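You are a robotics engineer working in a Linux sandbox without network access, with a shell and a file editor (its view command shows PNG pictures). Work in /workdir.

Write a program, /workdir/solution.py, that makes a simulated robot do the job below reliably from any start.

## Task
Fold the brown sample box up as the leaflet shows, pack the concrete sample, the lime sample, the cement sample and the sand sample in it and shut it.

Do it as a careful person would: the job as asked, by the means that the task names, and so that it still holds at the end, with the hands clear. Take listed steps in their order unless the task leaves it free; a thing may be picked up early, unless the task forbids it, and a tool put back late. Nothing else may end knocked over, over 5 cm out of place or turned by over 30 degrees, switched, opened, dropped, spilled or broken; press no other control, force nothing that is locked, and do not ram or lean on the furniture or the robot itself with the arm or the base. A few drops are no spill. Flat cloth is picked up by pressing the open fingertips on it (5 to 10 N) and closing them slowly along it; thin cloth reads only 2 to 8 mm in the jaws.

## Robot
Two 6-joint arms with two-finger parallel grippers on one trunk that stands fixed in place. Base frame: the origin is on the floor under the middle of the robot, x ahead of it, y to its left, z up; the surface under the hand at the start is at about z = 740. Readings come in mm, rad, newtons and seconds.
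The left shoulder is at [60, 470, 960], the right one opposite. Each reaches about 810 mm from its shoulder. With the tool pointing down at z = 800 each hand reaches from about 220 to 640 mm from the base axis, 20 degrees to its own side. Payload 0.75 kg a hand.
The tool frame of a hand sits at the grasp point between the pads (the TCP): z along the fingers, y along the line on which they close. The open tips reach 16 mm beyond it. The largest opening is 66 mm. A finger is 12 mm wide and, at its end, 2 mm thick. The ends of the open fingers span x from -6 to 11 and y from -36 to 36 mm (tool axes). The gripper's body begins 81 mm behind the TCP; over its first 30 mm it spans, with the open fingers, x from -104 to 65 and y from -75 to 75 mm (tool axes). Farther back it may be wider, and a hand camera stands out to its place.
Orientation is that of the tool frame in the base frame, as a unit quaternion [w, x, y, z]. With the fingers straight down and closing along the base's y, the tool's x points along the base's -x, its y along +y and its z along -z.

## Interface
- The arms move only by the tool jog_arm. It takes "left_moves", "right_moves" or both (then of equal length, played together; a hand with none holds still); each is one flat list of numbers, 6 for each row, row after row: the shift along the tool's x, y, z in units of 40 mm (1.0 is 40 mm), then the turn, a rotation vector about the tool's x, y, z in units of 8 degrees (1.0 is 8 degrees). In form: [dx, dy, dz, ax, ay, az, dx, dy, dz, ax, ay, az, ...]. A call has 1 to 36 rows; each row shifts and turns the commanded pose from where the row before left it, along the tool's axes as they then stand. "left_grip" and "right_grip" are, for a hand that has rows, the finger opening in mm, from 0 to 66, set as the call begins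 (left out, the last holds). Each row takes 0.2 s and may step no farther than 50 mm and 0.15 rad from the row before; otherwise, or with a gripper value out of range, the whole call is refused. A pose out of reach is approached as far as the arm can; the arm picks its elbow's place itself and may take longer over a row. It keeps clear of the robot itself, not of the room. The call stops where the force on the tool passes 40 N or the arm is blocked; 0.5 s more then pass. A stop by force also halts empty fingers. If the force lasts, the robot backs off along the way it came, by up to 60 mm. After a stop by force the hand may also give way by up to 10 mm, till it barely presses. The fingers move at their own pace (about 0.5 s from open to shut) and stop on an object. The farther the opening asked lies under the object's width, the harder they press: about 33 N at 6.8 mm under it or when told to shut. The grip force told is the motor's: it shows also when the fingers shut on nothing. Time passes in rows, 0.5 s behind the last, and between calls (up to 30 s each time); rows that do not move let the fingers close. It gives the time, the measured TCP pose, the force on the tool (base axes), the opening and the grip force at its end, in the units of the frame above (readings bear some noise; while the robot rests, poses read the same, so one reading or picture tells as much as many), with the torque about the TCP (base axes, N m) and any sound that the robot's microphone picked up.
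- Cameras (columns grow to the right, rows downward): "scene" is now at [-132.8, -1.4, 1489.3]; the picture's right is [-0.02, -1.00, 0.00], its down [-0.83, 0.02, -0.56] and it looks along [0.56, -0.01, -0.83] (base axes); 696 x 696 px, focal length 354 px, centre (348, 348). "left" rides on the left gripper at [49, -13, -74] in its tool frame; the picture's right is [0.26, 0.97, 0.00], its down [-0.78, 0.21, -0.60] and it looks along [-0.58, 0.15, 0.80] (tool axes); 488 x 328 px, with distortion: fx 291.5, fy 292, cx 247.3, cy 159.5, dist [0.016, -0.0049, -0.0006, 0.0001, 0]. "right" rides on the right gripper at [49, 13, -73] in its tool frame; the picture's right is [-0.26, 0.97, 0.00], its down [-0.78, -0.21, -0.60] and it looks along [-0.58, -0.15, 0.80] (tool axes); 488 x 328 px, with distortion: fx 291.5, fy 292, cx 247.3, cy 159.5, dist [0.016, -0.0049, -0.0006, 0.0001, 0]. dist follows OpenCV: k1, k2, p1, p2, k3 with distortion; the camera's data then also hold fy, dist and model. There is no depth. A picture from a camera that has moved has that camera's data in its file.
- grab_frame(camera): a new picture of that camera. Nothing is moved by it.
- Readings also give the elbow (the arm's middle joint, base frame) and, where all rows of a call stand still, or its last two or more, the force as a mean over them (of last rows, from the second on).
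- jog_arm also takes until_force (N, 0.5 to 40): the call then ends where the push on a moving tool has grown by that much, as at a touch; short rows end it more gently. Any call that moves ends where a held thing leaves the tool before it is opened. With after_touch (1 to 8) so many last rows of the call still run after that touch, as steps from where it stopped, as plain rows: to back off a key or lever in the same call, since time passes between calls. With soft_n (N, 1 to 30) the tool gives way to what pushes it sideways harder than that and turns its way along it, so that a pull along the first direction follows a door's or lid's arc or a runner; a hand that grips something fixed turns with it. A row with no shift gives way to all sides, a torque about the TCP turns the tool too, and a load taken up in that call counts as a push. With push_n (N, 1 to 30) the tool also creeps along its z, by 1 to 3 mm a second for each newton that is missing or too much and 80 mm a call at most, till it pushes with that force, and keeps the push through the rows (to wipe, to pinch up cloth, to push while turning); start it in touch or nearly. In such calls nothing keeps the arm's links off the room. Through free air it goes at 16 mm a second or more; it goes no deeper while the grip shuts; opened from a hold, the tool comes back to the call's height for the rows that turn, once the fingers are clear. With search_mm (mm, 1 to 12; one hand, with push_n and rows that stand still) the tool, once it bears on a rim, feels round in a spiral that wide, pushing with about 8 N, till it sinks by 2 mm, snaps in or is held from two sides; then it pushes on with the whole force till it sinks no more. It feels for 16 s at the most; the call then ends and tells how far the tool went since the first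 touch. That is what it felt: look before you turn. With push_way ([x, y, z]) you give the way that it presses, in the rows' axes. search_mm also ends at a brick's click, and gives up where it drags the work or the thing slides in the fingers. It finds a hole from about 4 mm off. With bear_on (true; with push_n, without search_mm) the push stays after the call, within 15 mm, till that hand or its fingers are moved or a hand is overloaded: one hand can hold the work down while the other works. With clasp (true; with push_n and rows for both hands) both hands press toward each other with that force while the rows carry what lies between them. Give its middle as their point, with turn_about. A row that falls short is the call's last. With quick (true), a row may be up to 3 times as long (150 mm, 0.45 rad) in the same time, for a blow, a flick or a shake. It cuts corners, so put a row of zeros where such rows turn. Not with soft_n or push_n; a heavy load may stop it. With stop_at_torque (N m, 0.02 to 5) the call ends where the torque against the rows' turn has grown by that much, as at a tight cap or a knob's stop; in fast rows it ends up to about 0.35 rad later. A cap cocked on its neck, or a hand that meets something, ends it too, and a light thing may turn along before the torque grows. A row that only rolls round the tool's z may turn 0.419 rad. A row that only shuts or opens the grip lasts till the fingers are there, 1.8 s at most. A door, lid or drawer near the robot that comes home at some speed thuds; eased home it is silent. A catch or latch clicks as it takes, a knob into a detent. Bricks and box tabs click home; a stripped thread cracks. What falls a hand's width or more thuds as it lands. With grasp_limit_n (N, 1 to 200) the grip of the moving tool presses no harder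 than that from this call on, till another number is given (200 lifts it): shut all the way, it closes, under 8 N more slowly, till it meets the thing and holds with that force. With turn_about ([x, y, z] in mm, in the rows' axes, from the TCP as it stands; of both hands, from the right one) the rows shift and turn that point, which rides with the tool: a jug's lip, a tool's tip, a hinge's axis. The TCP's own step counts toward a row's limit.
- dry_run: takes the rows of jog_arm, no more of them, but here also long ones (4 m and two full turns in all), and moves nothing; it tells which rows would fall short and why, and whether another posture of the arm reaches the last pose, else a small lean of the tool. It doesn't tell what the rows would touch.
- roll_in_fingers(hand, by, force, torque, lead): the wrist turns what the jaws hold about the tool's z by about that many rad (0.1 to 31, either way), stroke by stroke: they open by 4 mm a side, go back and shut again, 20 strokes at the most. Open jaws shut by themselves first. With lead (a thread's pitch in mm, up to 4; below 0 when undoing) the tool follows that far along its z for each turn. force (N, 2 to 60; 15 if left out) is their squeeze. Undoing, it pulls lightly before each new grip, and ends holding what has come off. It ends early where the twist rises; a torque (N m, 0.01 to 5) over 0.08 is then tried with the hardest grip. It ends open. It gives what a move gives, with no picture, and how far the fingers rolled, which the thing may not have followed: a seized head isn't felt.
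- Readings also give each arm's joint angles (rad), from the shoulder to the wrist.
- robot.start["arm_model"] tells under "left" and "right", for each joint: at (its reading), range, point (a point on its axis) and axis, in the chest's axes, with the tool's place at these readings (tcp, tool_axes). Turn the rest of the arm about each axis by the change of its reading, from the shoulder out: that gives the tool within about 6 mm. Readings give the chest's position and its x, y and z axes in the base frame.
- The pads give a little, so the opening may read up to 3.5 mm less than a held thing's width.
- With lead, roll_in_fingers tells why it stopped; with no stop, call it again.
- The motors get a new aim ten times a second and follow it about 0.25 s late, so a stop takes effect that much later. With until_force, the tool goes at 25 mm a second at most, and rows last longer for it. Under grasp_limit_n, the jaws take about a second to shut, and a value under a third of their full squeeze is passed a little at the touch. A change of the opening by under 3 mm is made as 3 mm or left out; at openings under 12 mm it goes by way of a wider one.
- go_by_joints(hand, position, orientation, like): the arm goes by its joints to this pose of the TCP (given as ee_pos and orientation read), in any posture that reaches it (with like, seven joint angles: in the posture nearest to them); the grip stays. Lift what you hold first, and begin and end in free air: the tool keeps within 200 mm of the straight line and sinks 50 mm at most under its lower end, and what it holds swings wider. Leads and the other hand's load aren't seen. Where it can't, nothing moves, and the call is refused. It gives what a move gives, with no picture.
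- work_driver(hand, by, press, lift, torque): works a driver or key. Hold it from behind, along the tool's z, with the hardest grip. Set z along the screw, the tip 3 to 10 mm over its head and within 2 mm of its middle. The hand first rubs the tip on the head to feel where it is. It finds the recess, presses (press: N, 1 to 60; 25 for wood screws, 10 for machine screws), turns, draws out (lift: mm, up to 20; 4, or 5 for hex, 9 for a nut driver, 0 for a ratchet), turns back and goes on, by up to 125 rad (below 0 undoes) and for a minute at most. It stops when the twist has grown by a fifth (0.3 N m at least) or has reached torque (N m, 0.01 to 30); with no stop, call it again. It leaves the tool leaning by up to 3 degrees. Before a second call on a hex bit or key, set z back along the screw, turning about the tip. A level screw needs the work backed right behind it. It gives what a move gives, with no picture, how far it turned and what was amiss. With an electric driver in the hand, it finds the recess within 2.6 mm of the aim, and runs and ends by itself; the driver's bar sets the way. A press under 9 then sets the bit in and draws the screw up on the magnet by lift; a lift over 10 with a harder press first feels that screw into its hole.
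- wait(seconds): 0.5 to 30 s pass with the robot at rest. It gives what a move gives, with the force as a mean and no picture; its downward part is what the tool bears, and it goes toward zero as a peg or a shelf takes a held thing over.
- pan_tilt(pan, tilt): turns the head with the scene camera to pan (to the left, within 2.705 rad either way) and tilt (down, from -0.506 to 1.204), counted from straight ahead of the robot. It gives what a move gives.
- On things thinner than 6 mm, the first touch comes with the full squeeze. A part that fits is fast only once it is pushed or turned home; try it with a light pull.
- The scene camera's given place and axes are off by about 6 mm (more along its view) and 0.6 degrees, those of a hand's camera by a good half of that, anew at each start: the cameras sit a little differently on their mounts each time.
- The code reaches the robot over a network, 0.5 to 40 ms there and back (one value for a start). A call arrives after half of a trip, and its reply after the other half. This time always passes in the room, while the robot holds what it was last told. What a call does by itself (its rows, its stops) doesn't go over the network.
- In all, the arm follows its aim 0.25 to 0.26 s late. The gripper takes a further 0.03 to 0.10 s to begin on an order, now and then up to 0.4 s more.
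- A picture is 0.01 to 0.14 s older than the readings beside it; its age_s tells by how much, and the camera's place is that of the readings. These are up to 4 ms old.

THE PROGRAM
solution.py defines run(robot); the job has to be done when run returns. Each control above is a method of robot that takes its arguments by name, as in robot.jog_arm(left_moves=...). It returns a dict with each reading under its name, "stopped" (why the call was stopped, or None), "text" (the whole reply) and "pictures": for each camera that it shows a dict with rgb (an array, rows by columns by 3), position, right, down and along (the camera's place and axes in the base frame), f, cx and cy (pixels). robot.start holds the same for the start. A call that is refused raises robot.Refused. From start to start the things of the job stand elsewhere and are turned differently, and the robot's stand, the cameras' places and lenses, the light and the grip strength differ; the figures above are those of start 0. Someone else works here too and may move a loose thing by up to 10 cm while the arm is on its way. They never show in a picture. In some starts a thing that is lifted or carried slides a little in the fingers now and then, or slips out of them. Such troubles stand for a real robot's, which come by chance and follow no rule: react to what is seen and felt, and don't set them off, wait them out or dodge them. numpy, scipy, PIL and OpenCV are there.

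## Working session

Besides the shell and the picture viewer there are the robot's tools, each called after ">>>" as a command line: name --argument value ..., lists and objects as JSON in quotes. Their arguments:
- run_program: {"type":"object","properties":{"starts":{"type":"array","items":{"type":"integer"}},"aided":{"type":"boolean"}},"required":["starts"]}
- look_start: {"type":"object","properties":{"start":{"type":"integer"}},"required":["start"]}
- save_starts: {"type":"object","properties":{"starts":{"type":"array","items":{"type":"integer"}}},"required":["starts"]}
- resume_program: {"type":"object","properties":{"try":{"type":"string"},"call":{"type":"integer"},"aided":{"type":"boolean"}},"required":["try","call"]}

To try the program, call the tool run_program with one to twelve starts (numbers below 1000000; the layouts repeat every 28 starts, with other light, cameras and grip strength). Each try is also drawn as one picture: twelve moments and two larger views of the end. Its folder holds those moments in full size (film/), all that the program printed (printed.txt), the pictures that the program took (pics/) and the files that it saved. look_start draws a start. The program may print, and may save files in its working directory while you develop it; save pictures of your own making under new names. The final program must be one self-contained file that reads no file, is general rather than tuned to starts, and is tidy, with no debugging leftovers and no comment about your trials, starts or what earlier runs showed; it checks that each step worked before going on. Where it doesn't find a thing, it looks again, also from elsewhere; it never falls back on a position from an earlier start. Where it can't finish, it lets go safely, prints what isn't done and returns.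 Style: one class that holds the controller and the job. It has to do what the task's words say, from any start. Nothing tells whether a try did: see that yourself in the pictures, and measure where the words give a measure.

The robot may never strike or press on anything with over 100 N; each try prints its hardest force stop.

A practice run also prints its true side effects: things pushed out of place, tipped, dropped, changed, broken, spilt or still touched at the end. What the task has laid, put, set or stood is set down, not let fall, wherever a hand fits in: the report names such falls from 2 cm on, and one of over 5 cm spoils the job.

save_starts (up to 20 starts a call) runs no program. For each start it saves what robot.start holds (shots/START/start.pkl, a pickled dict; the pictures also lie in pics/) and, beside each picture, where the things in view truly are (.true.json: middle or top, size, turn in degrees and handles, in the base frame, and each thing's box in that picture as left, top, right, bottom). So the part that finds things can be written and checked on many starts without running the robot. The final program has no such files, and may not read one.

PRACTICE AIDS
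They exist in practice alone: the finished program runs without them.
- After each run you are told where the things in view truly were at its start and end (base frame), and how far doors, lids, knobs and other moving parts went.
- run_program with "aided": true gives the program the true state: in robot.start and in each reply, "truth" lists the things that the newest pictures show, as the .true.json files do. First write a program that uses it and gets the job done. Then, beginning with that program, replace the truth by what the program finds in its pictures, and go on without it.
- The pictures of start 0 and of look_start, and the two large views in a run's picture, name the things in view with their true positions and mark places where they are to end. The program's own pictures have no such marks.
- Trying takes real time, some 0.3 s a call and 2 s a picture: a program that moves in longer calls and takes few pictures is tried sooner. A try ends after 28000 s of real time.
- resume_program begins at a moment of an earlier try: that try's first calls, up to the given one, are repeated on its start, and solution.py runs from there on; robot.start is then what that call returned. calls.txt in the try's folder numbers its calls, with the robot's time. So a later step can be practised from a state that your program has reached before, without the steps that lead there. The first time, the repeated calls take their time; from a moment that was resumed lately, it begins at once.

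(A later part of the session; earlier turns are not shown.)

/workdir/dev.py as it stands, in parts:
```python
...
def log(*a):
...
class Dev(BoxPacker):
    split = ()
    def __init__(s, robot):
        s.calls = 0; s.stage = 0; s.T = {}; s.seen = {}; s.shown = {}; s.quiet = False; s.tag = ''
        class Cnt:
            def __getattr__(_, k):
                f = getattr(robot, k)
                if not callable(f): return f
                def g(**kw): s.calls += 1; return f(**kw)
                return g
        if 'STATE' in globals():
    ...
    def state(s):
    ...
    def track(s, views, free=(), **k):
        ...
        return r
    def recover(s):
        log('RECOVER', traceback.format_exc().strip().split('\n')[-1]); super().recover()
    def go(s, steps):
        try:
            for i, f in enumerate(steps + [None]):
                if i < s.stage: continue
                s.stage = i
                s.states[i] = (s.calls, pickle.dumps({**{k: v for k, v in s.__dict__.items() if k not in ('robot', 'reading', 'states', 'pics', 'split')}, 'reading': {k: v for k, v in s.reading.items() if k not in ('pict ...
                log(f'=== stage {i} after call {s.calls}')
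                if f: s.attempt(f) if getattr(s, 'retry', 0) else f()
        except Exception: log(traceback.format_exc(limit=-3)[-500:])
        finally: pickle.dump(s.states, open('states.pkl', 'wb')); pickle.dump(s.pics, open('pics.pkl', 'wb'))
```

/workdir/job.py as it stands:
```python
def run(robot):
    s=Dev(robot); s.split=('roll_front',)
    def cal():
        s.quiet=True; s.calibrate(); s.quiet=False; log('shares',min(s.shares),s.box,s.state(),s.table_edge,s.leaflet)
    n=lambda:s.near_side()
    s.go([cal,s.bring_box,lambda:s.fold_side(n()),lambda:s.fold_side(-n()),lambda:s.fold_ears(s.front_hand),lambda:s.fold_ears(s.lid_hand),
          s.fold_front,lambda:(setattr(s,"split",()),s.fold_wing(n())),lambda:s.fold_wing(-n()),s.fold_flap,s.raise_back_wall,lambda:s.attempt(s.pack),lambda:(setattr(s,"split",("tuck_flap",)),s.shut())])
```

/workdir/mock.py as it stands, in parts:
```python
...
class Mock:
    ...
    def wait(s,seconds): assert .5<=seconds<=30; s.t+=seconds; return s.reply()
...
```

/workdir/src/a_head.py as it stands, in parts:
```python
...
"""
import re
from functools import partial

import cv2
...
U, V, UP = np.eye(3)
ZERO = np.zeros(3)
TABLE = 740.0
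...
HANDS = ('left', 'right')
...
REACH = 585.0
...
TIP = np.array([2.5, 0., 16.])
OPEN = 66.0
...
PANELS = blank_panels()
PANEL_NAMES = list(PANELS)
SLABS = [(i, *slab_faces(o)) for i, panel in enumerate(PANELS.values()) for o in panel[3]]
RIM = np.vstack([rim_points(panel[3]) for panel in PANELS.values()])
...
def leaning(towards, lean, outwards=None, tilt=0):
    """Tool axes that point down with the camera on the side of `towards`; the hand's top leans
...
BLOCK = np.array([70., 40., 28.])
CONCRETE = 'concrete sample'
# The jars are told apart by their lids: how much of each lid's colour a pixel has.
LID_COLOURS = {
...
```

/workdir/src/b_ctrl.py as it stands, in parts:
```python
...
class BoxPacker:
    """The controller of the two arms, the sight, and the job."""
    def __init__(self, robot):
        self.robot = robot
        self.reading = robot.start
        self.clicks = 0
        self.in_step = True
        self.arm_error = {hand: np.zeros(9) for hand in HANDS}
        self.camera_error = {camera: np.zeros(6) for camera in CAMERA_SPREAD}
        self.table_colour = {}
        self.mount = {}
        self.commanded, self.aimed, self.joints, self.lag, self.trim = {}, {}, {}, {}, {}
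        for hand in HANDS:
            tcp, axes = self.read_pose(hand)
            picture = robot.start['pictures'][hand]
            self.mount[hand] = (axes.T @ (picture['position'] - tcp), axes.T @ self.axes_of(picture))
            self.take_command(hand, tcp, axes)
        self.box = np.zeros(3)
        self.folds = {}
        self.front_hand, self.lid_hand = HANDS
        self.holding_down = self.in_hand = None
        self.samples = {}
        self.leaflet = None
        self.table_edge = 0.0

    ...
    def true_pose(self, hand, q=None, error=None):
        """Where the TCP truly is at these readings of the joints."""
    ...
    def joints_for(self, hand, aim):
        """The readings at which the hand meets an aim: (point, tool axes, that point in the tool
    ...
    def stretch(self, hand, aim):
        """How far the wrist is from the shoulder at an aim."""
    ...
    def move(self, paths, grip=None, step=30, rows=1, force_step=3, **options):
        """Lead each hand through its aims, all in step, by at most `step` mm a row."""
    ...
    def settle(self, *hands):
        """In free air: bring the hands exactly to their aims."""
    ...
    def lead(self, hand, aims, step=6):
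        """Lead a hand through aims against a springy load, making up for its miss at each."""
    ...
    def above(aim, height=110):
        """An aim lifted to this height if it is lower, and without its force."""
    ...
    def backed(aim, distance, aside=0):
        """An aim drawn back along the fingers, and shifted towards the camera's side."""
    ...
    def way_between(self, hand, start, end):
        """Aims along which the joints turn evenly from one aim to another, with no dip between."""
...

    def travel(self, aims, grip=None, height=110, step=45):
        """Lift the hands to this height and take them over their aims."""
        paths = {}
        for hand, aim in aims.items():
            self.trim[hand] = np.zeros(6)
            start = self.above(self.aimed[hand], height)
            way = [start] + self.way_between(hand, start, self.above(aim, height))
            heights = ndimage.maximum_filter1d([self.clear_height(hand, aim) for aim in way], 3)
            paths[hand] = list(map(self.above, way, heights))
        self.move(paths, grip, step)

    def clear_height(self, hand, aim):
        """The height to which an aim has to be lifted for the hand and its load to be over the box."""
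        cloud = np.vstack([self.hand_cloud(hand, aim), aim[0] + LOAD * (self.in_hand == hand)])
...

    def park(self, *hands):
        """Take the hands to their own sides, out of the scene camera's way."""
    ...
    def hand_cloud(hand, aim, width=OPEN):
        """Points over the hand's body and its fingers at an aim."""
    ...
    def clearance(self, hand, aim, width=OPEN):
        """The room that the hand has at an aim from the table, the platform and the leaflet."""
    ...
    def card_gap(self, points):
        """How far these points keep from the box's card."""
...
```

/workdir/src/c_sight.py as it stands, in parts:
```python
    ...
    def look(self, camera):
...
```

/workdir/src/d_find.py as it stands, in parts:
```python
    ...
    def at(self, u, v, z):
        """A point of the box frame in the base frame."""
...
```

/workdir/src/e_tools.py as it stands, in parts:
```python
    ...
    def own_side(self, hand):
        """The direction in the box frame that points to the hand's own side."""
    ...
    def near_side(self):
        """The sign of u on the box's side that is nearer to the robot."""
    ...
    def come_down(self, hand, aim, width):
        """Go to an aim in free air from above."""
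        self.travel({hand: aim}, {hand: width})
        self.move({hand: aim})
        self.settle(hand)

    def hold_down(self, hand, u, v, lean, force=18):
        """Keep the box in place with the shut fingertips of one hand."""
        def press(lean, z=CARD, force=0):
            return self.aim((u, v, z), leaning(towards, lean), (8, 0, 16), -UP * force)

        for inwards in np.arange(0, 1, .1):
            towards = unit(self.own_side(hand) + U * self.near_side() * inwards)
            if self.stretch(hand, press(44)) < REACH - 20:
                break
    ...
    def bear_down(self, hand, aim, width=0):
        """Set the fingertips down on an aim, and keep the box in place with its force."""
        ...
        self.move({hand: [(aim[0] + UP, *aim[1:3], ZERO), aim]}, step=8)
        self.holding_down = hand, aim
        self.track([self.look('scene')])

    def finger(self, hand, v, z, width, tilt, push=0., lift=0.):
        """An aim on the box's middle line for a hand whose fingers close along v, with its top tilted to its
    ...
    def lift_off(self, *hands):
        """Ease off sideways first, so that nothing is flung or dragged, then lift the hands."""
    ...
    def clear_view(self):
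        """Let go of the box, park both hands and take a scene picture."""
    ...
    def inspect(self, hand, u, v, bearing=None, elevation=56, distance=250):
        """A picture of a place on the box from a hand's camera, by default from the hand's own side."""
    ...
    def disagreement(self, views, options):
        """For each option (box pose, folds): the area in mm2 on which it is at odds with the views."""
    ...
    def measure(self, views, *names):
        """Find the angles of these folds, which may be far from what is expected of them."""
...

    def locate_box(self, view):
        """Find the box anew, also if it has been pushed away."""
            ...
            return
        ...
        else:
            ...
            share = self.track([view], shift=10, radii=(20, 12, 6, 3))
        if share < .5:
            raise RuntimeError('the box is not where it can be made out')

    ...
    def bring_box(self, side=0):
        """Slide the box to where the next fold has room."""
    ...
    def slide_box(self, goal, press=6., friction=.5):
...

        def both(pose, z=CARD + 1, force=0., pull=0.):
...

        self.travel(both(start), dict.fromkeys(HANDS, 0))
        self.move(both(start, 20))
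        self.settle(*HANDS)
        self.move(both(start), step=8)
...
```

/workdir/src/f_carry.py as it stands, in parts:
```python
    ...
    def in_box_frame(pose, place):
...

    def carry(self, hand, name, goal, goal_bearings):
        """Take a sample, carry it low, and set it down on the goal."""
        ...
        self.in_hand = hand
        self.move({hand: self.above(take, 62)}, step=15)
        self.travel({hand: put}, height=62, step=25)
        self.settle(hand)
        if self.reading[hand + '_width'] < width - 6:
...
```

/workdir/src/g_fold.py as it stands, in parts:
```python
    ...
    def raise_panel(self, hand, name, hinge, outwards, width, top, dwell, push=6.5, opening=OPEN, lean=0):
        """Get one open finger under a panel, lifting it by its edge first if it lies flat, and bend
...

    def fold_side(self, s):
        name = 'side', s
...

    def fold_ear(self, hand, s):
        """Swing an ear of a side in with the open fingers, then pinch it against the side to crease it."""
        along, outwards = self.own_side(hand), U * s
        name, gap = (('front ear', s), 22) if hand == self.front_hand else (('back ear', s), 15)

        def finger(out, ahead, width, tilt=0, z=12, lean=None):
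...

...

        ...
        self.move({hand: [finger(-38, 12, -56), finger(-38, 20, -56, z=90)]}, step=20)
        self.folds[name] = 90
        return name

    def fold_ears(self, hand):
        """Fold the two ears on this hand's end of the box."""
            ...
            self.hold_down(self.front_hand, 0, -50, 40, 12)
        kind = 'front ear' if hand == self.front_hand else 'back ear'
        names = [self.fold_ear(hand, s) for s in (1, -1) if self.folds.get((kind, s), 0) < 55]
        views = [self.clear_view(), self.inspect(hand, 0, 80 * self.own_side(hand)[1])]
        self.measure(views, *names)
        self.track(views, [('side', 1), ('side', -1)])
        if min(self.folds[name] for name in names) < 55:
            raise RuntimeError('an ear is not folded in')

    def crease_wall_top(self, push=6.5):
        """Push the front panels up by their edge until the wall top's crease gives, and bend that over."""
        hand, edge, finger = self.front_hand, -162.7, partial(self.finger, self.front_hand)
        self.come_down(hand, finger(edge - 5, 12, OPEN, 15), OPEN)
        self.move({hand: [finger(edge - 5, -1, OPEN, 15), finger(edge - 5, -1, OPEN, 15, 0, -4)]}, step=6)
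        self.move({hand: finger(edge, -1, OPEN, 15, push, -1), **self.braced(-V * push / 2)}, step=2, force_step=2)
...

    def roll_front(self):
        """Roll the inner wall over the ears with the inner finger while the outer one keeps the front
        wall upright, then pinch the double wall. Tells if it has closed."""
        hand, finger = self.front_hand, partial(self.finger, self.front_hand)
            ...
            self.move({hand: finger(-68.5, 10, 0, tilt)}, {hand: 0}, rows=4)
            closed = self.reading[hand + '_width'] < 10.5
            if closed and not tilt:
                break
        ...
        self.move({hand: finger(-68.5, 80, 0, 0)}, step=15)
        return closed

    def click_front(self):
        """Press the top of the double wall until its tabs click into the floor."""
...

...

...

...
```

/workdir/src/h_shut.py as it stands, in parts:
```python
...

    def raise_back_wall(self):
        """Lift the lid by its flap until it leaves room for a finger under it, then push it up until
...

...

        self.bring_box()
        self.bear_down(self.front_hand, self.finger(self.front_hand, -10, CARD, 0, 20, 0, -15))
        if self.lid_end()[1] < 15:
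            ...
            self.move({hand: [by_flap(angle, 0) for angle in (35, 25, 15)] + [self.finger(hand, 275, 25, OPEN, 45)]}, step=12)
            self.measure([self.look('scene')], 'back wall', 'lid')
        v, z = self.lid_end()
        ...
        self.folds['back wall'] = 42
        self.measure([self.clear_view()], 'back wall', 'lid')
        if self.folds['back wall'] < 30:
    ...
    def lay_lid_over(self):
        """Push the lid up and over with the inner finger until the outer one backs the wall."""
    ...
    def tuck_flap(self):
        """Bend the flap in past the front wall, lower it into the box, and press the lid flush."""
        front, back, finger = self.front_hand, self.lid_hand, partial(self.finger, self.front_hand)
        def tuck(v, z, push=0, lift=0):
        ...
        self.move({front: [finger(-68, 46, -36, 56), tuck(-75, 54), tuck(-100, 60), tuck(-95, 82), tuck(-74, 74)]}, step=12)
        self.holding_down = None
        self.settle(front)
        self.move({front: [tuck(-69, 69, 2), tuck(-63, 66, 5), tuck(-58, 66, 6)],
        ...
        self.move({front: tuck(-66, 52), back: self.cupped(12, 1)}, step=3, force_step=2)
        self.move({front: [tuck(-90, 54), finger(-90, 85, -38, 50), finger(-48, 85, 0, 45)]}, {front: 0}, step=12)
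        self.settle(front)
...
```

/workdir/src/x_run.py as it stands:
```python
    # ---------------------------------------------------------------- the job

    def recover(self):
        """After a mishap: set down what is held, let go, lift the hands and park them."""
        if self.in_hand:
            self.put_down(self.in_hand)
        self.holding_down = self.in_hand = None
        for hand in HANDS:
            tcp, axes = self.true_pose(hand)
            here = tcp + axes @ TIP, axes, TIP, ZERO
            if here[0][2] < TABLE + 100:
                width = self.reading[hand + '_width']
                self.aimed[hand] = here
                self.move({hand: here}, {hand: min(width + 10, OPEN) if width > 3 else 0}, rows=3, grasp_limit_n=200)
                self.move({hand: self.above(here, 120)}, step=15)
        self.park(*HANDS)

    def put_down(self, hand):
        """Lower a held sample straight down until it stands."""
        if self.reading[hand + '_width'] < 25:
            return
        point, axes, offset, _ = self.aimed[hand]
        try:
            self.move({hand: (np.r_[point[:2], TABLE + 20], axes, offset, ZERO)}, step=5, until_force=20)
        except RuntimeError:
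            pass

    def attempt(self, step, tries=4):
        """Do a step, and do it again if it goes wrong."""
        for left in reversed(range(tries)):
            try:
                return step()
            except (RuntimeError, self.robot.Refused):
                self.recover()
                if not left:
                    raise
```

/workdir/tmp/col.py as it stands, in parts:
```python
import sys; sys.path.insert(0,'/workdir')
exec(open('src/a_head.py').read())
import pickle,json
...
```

```bash
d=$(ls -dt /tmp/bash_jobs.*/* | sed -n 2p); ls -la $d
```

```text
total 188
drwxr-xr-x  8 agent agent  4096 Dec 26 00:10 .
drwxr-xr-x 22 root  root   4096 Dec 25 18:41 ..
-rw-r--r--  1 agent agent   306 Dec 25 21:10 allmock.sh
-rw-r--r--  1 agent agent  4717 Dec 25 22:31 dev.py
-rw-r--r--  1 agent agent  2826 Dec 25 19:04 fit0.py
-rw-r--r--  1 agent agent   564 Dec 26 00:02 job.py
-rw-r--r--  1 agent agent   823 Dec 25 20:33 job_lid.py
-rwxr-xr-x  1 agent agent  1012 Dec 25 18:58 last.sh
-rwxr-xr-x  1 agent agent   188 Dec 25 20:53 lg.sh
-rw-r--r--  1 agent agent  6671 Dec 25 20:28 lib0.py
-rw-r--r--  1 agent agent  3153 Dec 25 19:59 lib1.py
-rw-r--r--  1 agent agent  9783 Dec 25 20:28 lib2.py
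-rw-r--r--  1 agent agent   381 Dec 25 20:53 mk.py
-rw-r--r--  1 agent agent  5422 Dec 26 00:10 mock.py
-rw-r--r--  1 agent agent  1022 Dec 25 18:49 mont.py
drwxr-xr-x  2 agent agent  4096 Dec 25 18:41 pics
drwxr-xr-x 63 agent agent  4096 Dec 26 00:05 runs
drwxr-xr-x 30 agent agent  4096 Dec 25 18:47 shots
-rw-r--r--  1 agent agent 84881 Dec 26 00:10 solution.py
drwxr-xr-x  2 agent agent  4096 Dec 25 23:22 src
drwxr-xr-x  3 agent agent  4096 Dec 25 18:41 start0
drwxr-xr-x  2 agent agent  4096 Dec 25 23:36 tmp
```

```bash
cd /workdir && cat > ed.py <<'E'
def edit(p,*pairs):
    p='/workdir/'+p; s=open(p).read()
    for a,b in pairs:
        if a not in s: print('MISSING',p,a[:80]); continue
        s=s.replace(a,b)
    open(p,'w').write(s)
def between(p,a,b,new):
    p='/workdir/'+p; s=open(p).read(); i=s.index(a); j=s.index(b,i) if b else len(s)
    open(p,'w').write(s[:i]+new+s[j:])
E
cat > tmp/p1.py <<'E'
from ed import *
between('src/b_ctrl.py',"    def travel(self","    def clear_height",'''    def route(self, hand, aims, height):
        """The way from where the hand is to over these aims, at this height or as the box demands."""
        way = [self.above(self.aimed[hand], height)]
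        for aim in aims:
            way += self.way_between(hand, way[-1], self.above(aim, height))
        return list(map(self.above, way, ndimage.maximum_filter1d([self.clear_height(hand, aim) for aim in way], 3)))

    def travel(self, aims, grip=None, height=110):
        """Lift the hands and take them over their aims."""
        self.trim.update({hand: np.zeros(6) for hand in aims})
        self.move({hand: self.route(hand, [aim], height) for hand, aim in aims.items()}, grip, step=45)

''')
edit('src/b_ctrl.py',("        self.folds = {}\n","        self.folds = {}\n        self.folding = []\n"))
edit('src/e_tools.py',
('''        self.travel({hand: aim}, {hand: width})
        self.move({hand: aim})
        self.settle(hand)
''','''        self.travel({hand: aim}, {hand: width})
        if not self.holding_down:
            self.confirm_box()
        self.move({hand: aim})
        self.settle(hand)

    def confirm_box(self, tolerance=4):
        """Make sure that the box still lies where it was last seen."""
        before = self.box.copy()
        if self.track([self.look('scene')]) < .6 or abs((self.box - before) * [1, 1, 2]).max() > tolerance:
            raise RuntimeError('the box has moved')
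'''),
("""        self.holding_down = hand, aim
        self.track([self.look('scene')])
""","""        self.holding_down = hand, aim
        self.confirm_box(8)
"""),
("""        self.travel(both(start), dict.fromkeys(HANDS, 0))
""","""        self.travel(both(start), dict.fromkeys(HANDS, 0))
        self.confirm_box(8)
"""),("def locate_box(self, view):","def locate_box(self, view, least=.5):"),("        if share < .5:\n","        if share < least:\n"))
edit('src/f_carry.py',
('''    def carry(self, hand, name, goal, goal_bearings):''','''    def low_route(self, hand, put):
        """The lowest way for a load to an aim: straight, or past one side of the raised lid."""
        routes = [self.route(hand, [put], CARRY_HEIGHT)]
        v = min(self.in_box_frame(self.box, self.aimed[hand][0])[1], 260)
        for u in (165, -165) if v > 70 else ():
            stops = [(self.at(u, v, CARRY_HEIGHT), *self.aimed[hand][1:]), (self.at(u, 70, CARRY_HEIGHT), *put[1:])]
            if all(self.joints_for(hand, stop) is not None and self.stretch(hand, stop) < REACH
                   and self.clearance(hand, stop) > 25 and stop[0][0] > self.table_edge + 40 for stop in stops):
                routes.append(self.route(hand, stops + [put], CARRY_HEIGHT))
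        return min(routes, key=lambda route: max(aim[0][2] for aim in route) + len(route))

    def carry(self, hand, name, goal, goal_bearings):'''),
("""        self.move({hand: self.above(take, 62)}, step=15)
        self.travel({hand: put}, height=62, step=25)
""","""        self.move({hand: self.above(take, CARRY_HEIGHT)}, step=15)
        self.trim[hand] = np.zeros(6)
        self.move({hand: self.low_route(hand, put)}, step=25)
"""))
edit('src/a_head.py',("CONCRETE = 'concrete sample'\n","CARRY_HEIGHT = 62\nCONCRETE = 'concrete sample'\n"),
("PANEL_NAMES = list(PANELS)\n","FRONT = ['front wall', 'wall top', 'inner wall']\n"),("import re\n","import re\nfrom contextlib import suppress\n"))
G='src/g_fold.py'
between(G,"    def fold_side(self, s):","    def fold_ear(self",'''    def check_folds(self, hand, u, v, least, elevation=56):
        """Look at the folds being made, also with a hand's camera aimed at this place."""
        self.locate_box(scene := self.clear_view())
        self.measure([scene, self.inspect(hand, u, v, elevation=elevation)], *self.folding)
        if min(self.folds[name] for name in self.folding) < least:
            raise RuntimeError('the card has sprung back too far')

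    def fold_side(self, far):
        """Raise the near (-1) or the far (1) side."""
        s = -far * self.near_side()
        name, = self.folding = [('side', s)]
        self.bring_box(far)
        self.hold_down(self.lid_hand, -50 * s, 10, 38)
        self.raise_panel(self.front_hand, name, (91.5 * s, 0), U * s, 44, 144, 30)
        self.folds[name] = 83
        self.check_folds(self.front_hand, 40 * s, -20, 78)

''')
between(G,"        self.bring_box()\n        if hand == self.front_hand:","    def crease_wall_top",'''        kind = 'front ear' if hand == self.front_hand else 'back ear'
        self.folding = [(kind, 1), (kind, -1)]
        self.bring_box()
        if hand == self.front_hand:
            self.hold_down(self.lid_hand, 0, 100, 38, 12)
        else:
            self.hold_down(self.front_hand, 0, -50, 40, 12)
        for name in self.folding:
            if self.folds.get(name, 0) < 60:
                self.fold_ear(hand, name)
        self.check_folds(hand, 0, 80 * self.own_side(hand)[1], 60)

''')
edit(G,("def fold_ear(self, hand, s):","def fold_ear(self, hand, name):"),("""        along, outwards = self.own_side(hand), U * s
        name, gap = (('front ear', s), 22) if hand == self.front_hand else (('back ear', s), 15)
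""","""        along, outwards, gap = self.own_side(hand), U * name[1], 22 if hand == self.front_hand else 15
"""),("        self.folds[name] = 90\n        return name\n","        self.folds[name] = 90\n"),
(" Tells if it has closed.",""),("""            closed = self.reading[hand + '_width'] < 10.5
            if closed and not tilt:""","""            if self.reading[hand + '_width'] < 10.5 and not tilt:"""),("        return closed\n",""))
between(G,"    def click_front(self)",None,'''    def choose_shape(self, views, names, shapes):
        """Take up those angles of the named folds that agree best with the views."""
        shapes = [self.folds | dict(zip(names, angles)) for angles in shapes]
        self.folds = shapes[self.disagreement(views, [(self.box, shape) for shape in shapes]).argmin()]

    def see_front(self, views):
        """Find how far the front wall has got, starting from the shapes that it can take on its way."""
        self.choose_shape(views, FRONT, ((0, 0, 0), (0, 25, 0), (0, 48, 0), (0, 0, 45), (25, 0, 0), (25, 48, 0),
                                         (44, 0, 0), (44, 48, 0), (50, 48, 28), (50, 48, 55), (90, 90, 90)))
        self.track(views, [] if self.folds['inner wall'] == 90 else FRONT)

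    def fold_front(self):
        """Raise the front wall and roll its top and the inner wall over the ears."""
        self.folding = FRONT
        self.bring_box()
        if self.folds.get('inner wall') == 90:
            return
        self.hold_down(self.lid_hand, 0, 55, 44)
        if self.folds.get('wall top', 0) < 15 and self.folds.get('front wall', 0) < 15:
            self.crease_wall_top()
            self.see_front([self.look('scene')])
            if sum(self.folds[name] for name in FRONT) < 30:
                raise RuntimeError('the finger slips off the edge of the card')
        if self.folds['front wall'] < 35:
            self.raise_panel(self.front_hand, 'front wall', (0, -71.6), -V, 45, 78, 1)
            self.see_front([self.look('scene')])
            if self.folds['front wall'] < 25:
                raise RuntimeError('the front wall has not come up')
        self.roll_front()
        self.see_front([self.clear_view()])
        if self.folds['inner wall'] != 90:
            raise RuntimeError('the inner wall has sprung out')

    def click_front(self):
        """Press the top of the double wall, then over each of its tabs, until both have clicked into the floor."""
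        hand = self.front_hand

        def press(u, z, force=0):
            return self.aim((u, -66, z), leaning(-V, 0), TIP, -UP * force)

        self.locate_box(self.clear_view())
        for u in (0, 40, -40):
            self.come_down(hand, press(u, 58), 40)
            self.move({hand: press(u, 47)}, step=5)
            for force in (5, 10, 15, 20):
                self.move({hand: press(u, 46, force)}, rows=2)
            self.move({hand: [press(u, 47), press(u, 90)]})
            if self.clicks >= 2:
                return
        raise RuntimeError('the tabs have not clicked')

    def fold_wing(self, far):
        """Raise the lid's near (-1) or far (1) wing."""
        s = -far * self.near_side()
        name, = self.folding = [('wing', s)]
        self.bring_box(far)
        self.hold_down(self.front_hand, -35 * s, 166, 44)
        self.raise_panel(self.lid_hand, name, (87 * s, 188), U * s, 36.5, 170, 1, 8.5)
        self.folds[name] = 90
        self.check_folds(self.lid_hand, 40 * s, 190, 80)

    def fold_flap(self):
        self.folding = ['flap']
        self.bring_box()
        self.hold_down(self.front_hand, -10 * self.near_side(), 185, 44)
        self.raise_panel(self.lid_hand, 'flap', (10 * self.near_side(), 247.8), V, 34.2, 105, 1, 12, 26, 14)
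        self.folds['flap'] = 60
        self.check_folds(self.lid_hand, 0, 230, 45, 75)
''')
H='src/h_shut.py'
edit(H,("        self.bring_box()\n","        self.folding = ['back wall', 'lid']\n        self.bring_box()\n"),
("    def raise_back_wall(self):",'''    def see_lid(self, views):
        """Find the angles of the back wall and the lid, which may be far from what is expected of them."""
        sprung = [(wall, lid) for wall in range(0, 57, 14) for lid in range(0, 57, 14)]
        self.choose_shape(views, self.folding, sprung + [(70, 70), (75, 90), (88, 78), (88, 92)])
        self.track(views, self.folding)

    def raise_back_wall(self):'''),
("self.measure([self.look('scene')], 'back wall', 'lid')","self.see_lid([self.look('scene')])"),
("self.measure([self.clear_view()], 'back wall', 'lid')","self.see_lid([self.clear_view()])"),("        self.holding_down = None\n",""),
("lower it into the box, and press the lid flush.","and lower it into the box."))
between(H,"        self.move({front: [tuck(-90, 54)",None,'''        self.move({front: [tuck(-90, 54), finger(-90, 85, -38, 50)]}, step=12)
        self.folds.update({'lid': 82, 'flap': 88})

    def press_lid(self):
        """Press the lid's end flush with the walls, give the creases time to set, and let go."""
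        front, back = self.front_hand, self.lid_hand
        self.come_down(front, self.finger(front, -48, 85, 0, 45), 0)
        self.lead(front, [self.finger(front, -48, z, 0, 45, 0, -3) for z in (58, 50, 47.5, 47.5)])
        self.wait(20)
        if self.holding_down:
            self.move({back: [self.finger(back, 82, 42, OPEN, 14), self.finger(back, 100, 100, OPEN, 14)]}, step=10)
        self.lift_off(front)
        self.folds.update({'back wall': 88, 'lid': 92})

    def shut(self):
        """Shut the lid, and see that it stays so."""
        if self.folds['back wall'] < 30:
            self.raise_back_wall()
        self.locate_box(self.clear_view())
        if self.folds['back wall'] < 75:
            self.bear_down(self.front_hand, self.finger(self.front_hand, -68, 46, -36, 56, 0, -10), 36)
            self.lay_lid_over()
            self.tuck_flap()
        self.press_lid()
        self.wait(10)
        self.see_lid([self.clear_view(), self.inspect(self.lid_hand, 0, 20, elevation=35)])
        self.park(*HANDS)
        if self.folds['back wall'] < 80 or self.folds['back wall'] + self.folds['lid'] < 174:
            raise RuntimeError('the lid has not stayed shut')
''')
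open('src/x_run.py','w').write('''
    # ---------------------------------------------------------------- the job

    def let_go(self):
        """After a mishap: set down what is held, open the fingers, draw the hands back and park them."""
        if self.in_hand and self.reading[self.in_hand + '_width'] > 25:
            point, axes, offset, _ = self.aimed[self.in_hand]
            with suppress(RuntimeError):
                self.move({self.in_hand: (np.r_[point[:2], TABLE + 20], axes, offset, ZERO)}, step=5, until_force=20)
        self.holding_down = self.in_hand = None
        for hand in HANDS:
            tcp, axes = self.true_pose(hand)
            here = self.aimed[hand] = tcp + axes @ TIP, axes, TIP, ZERO
            self.trim[hand] = np.zeros(6)
            if here[0][2] < TABLE + 100 or self.card_gap(self.hand_cloud(hand, here)) < 15:
                width = self.reading[hand + '_width']
                self.move({hand: here}, {hand: min(width + 10, OPEN) if width > 3 else 0}, rows=3, grasp_limit_n=200)
                self.move({hand: [self.backed(here, 45), self.above(self.backed(here, 45), 130)]}, step=15)
        self.park(*HANDS)

    def take_stock(self):
        """Find the box again, and how far the folds that were being made have got."""
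        for _ in range(2 if self.folding else 0):
            scene = self.look('scene')
            self.locate_box(scene, .3)
            if self.folding == FRONT:
                self.see_front([scene])
            elif 'lid' in self.folding:
                self.see_lid([scene])
            else:
                self.measure([scene], *self.folding)

    def attempt(self, step, tries=6):
        """Do a step; if it goes wrong, let go, look and do it again. Gives the last trouble if it never works."""
        troubles, trouble = (RuntimeError, ValueError, self.robot.Refused), None
        for _ in range(tries):
            try:
                if trouble:
                    self.let_go()
                    self.take_stock()
                step()
                return None
            except troubles as error:
                trouble = error
        with suppress(*troubles):
            self.let_go()
        return trouble

    def steps(self):
        """The job, in the leaflet's order."""
        return [('finding the flat box', self.calibrate),
                ('raising the near side', partial(self.fold_side, -1)),
                ('raising the far side', partial(self.fold_side, 1)),
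                ('folding the front ears in', lambda: self.fold_ears(self.front_hand)),
                ('folding the back ears in', lambda: self.fold_ears(self.lid_hand)),
                ('rolling the front wall over the ears', self.fold_front),
                ('clicking its tabs home', self.click_front),
                ('raising the near wing', partial(self.fold_wing, -1)),
                ('raising the far wing', partial(self.fold_wing, 1)),
                ('raising the flap', self.fold_flap),
                ('raising the back wall', self.raise_back_wall),
                ('packing the samples', self.pack),
                ('shutting the lid', self.shut)]

    def do_job(self):
        steps = self.steps()
        for i, (_, step) in enumerate(steps):
            if trouble := self.attempt(step):
                print(f'Stopped, as {trouble}. Not done: {", ".join(name for name, _ in steps[i:])}.')
                return
        print('The box is folded, packed and shut.')


def run(robot):
    BoxPacker(robot).do_job()
''')
between('dev.py',"    def recover(s):","    def go(s","")
edit('dev.py',
("                if f: s.attempt(f) if getattr(s, 'retry', 0) else f()\n","""                def g():
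                    try: s.quiet = i == 0; f()
                    except Exception as e: s.quiet = False; log('TROUBLE', ' < '.join(x.name for x in traceback.extract_tb(e.__traceback__)[:0:-1] if x.name not in ('move', 'jog'))[:90], repr(e)[:200]); raise
                    s.quiet = False
                    if i == 0: log('shares', min(s.shares), s.box, s.state(), s.table_edge, s.leaflet)
                if f and (t := s.attempt(g, s.tries)): log('GAVE UP', t); return
"""),("    split = ()\n","    split = (); tries = 3; folding = []\n"))
open('job.py','w').write('''def run(robot):
    s=Dev(robot); s.split=()
    s.go([f for _,f in s.steps()])
''')
E
PYTHONPATH=. python3 tmp/p1.py; python3 mk.py;  N=2 python3 mock.py 17 0 13 1
```

```text
17 t=852 {'9lead hands': 6, '9raise_panel hands': 5, '12bear_down q4': '0.87/-1.6', '12tuck_flap q4': '1.00/-1.6', '12settle q4': '0.97/-1.6', '12travel q4': '1.22/1.9'} wait10 
=== stage 13 after call 449
0 t=891 {'9lead hands': 5, '9raise_panel hands': 6, '12bear_down q4': '0.87/1.6', '12tuck_flap q4': '0.99/1.7', '12settle q4': '0.97/1.6', '12travel q4': '1.24/-1.7'} wait10 
=== stage 13 after call 486
13 t=880 {'1come_down hands': 8, '1lift_edge hands': 2, '1raise_panel hands': 3, '1lead hands': 2, '1travel hands': 3, '7come_down hands': 3, '7settle hands': 5, '7lift_edge hands': 2, '7raise_panel hands': 1, '7lead hands': 2, '7lift_off hands': 3, '7travel hands': 1, '9raise_panel hands': 2, '9lead hands': 2, '12tuck_flap q4': '0.98/-1.6', '12travel q4': '1.23/1.7'} wait10 
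=== stage 13 after call 457
1 t=944 {'1carry room': 0, '3fold_ear room': 2, '4settle room': 5, '4fold_ear room': 0, '9lead hands': 6, '9raise_panel hands': 5, '11carry room': 0, '12bear_down q4': '0.87/-1.6', '12tuck_flap q4': '1.00/-1.6', '12settle q4': '0.97/-1.6', '12travel q4': '1.22/1.9'} wait10 
=== stage 13 after call 504
```

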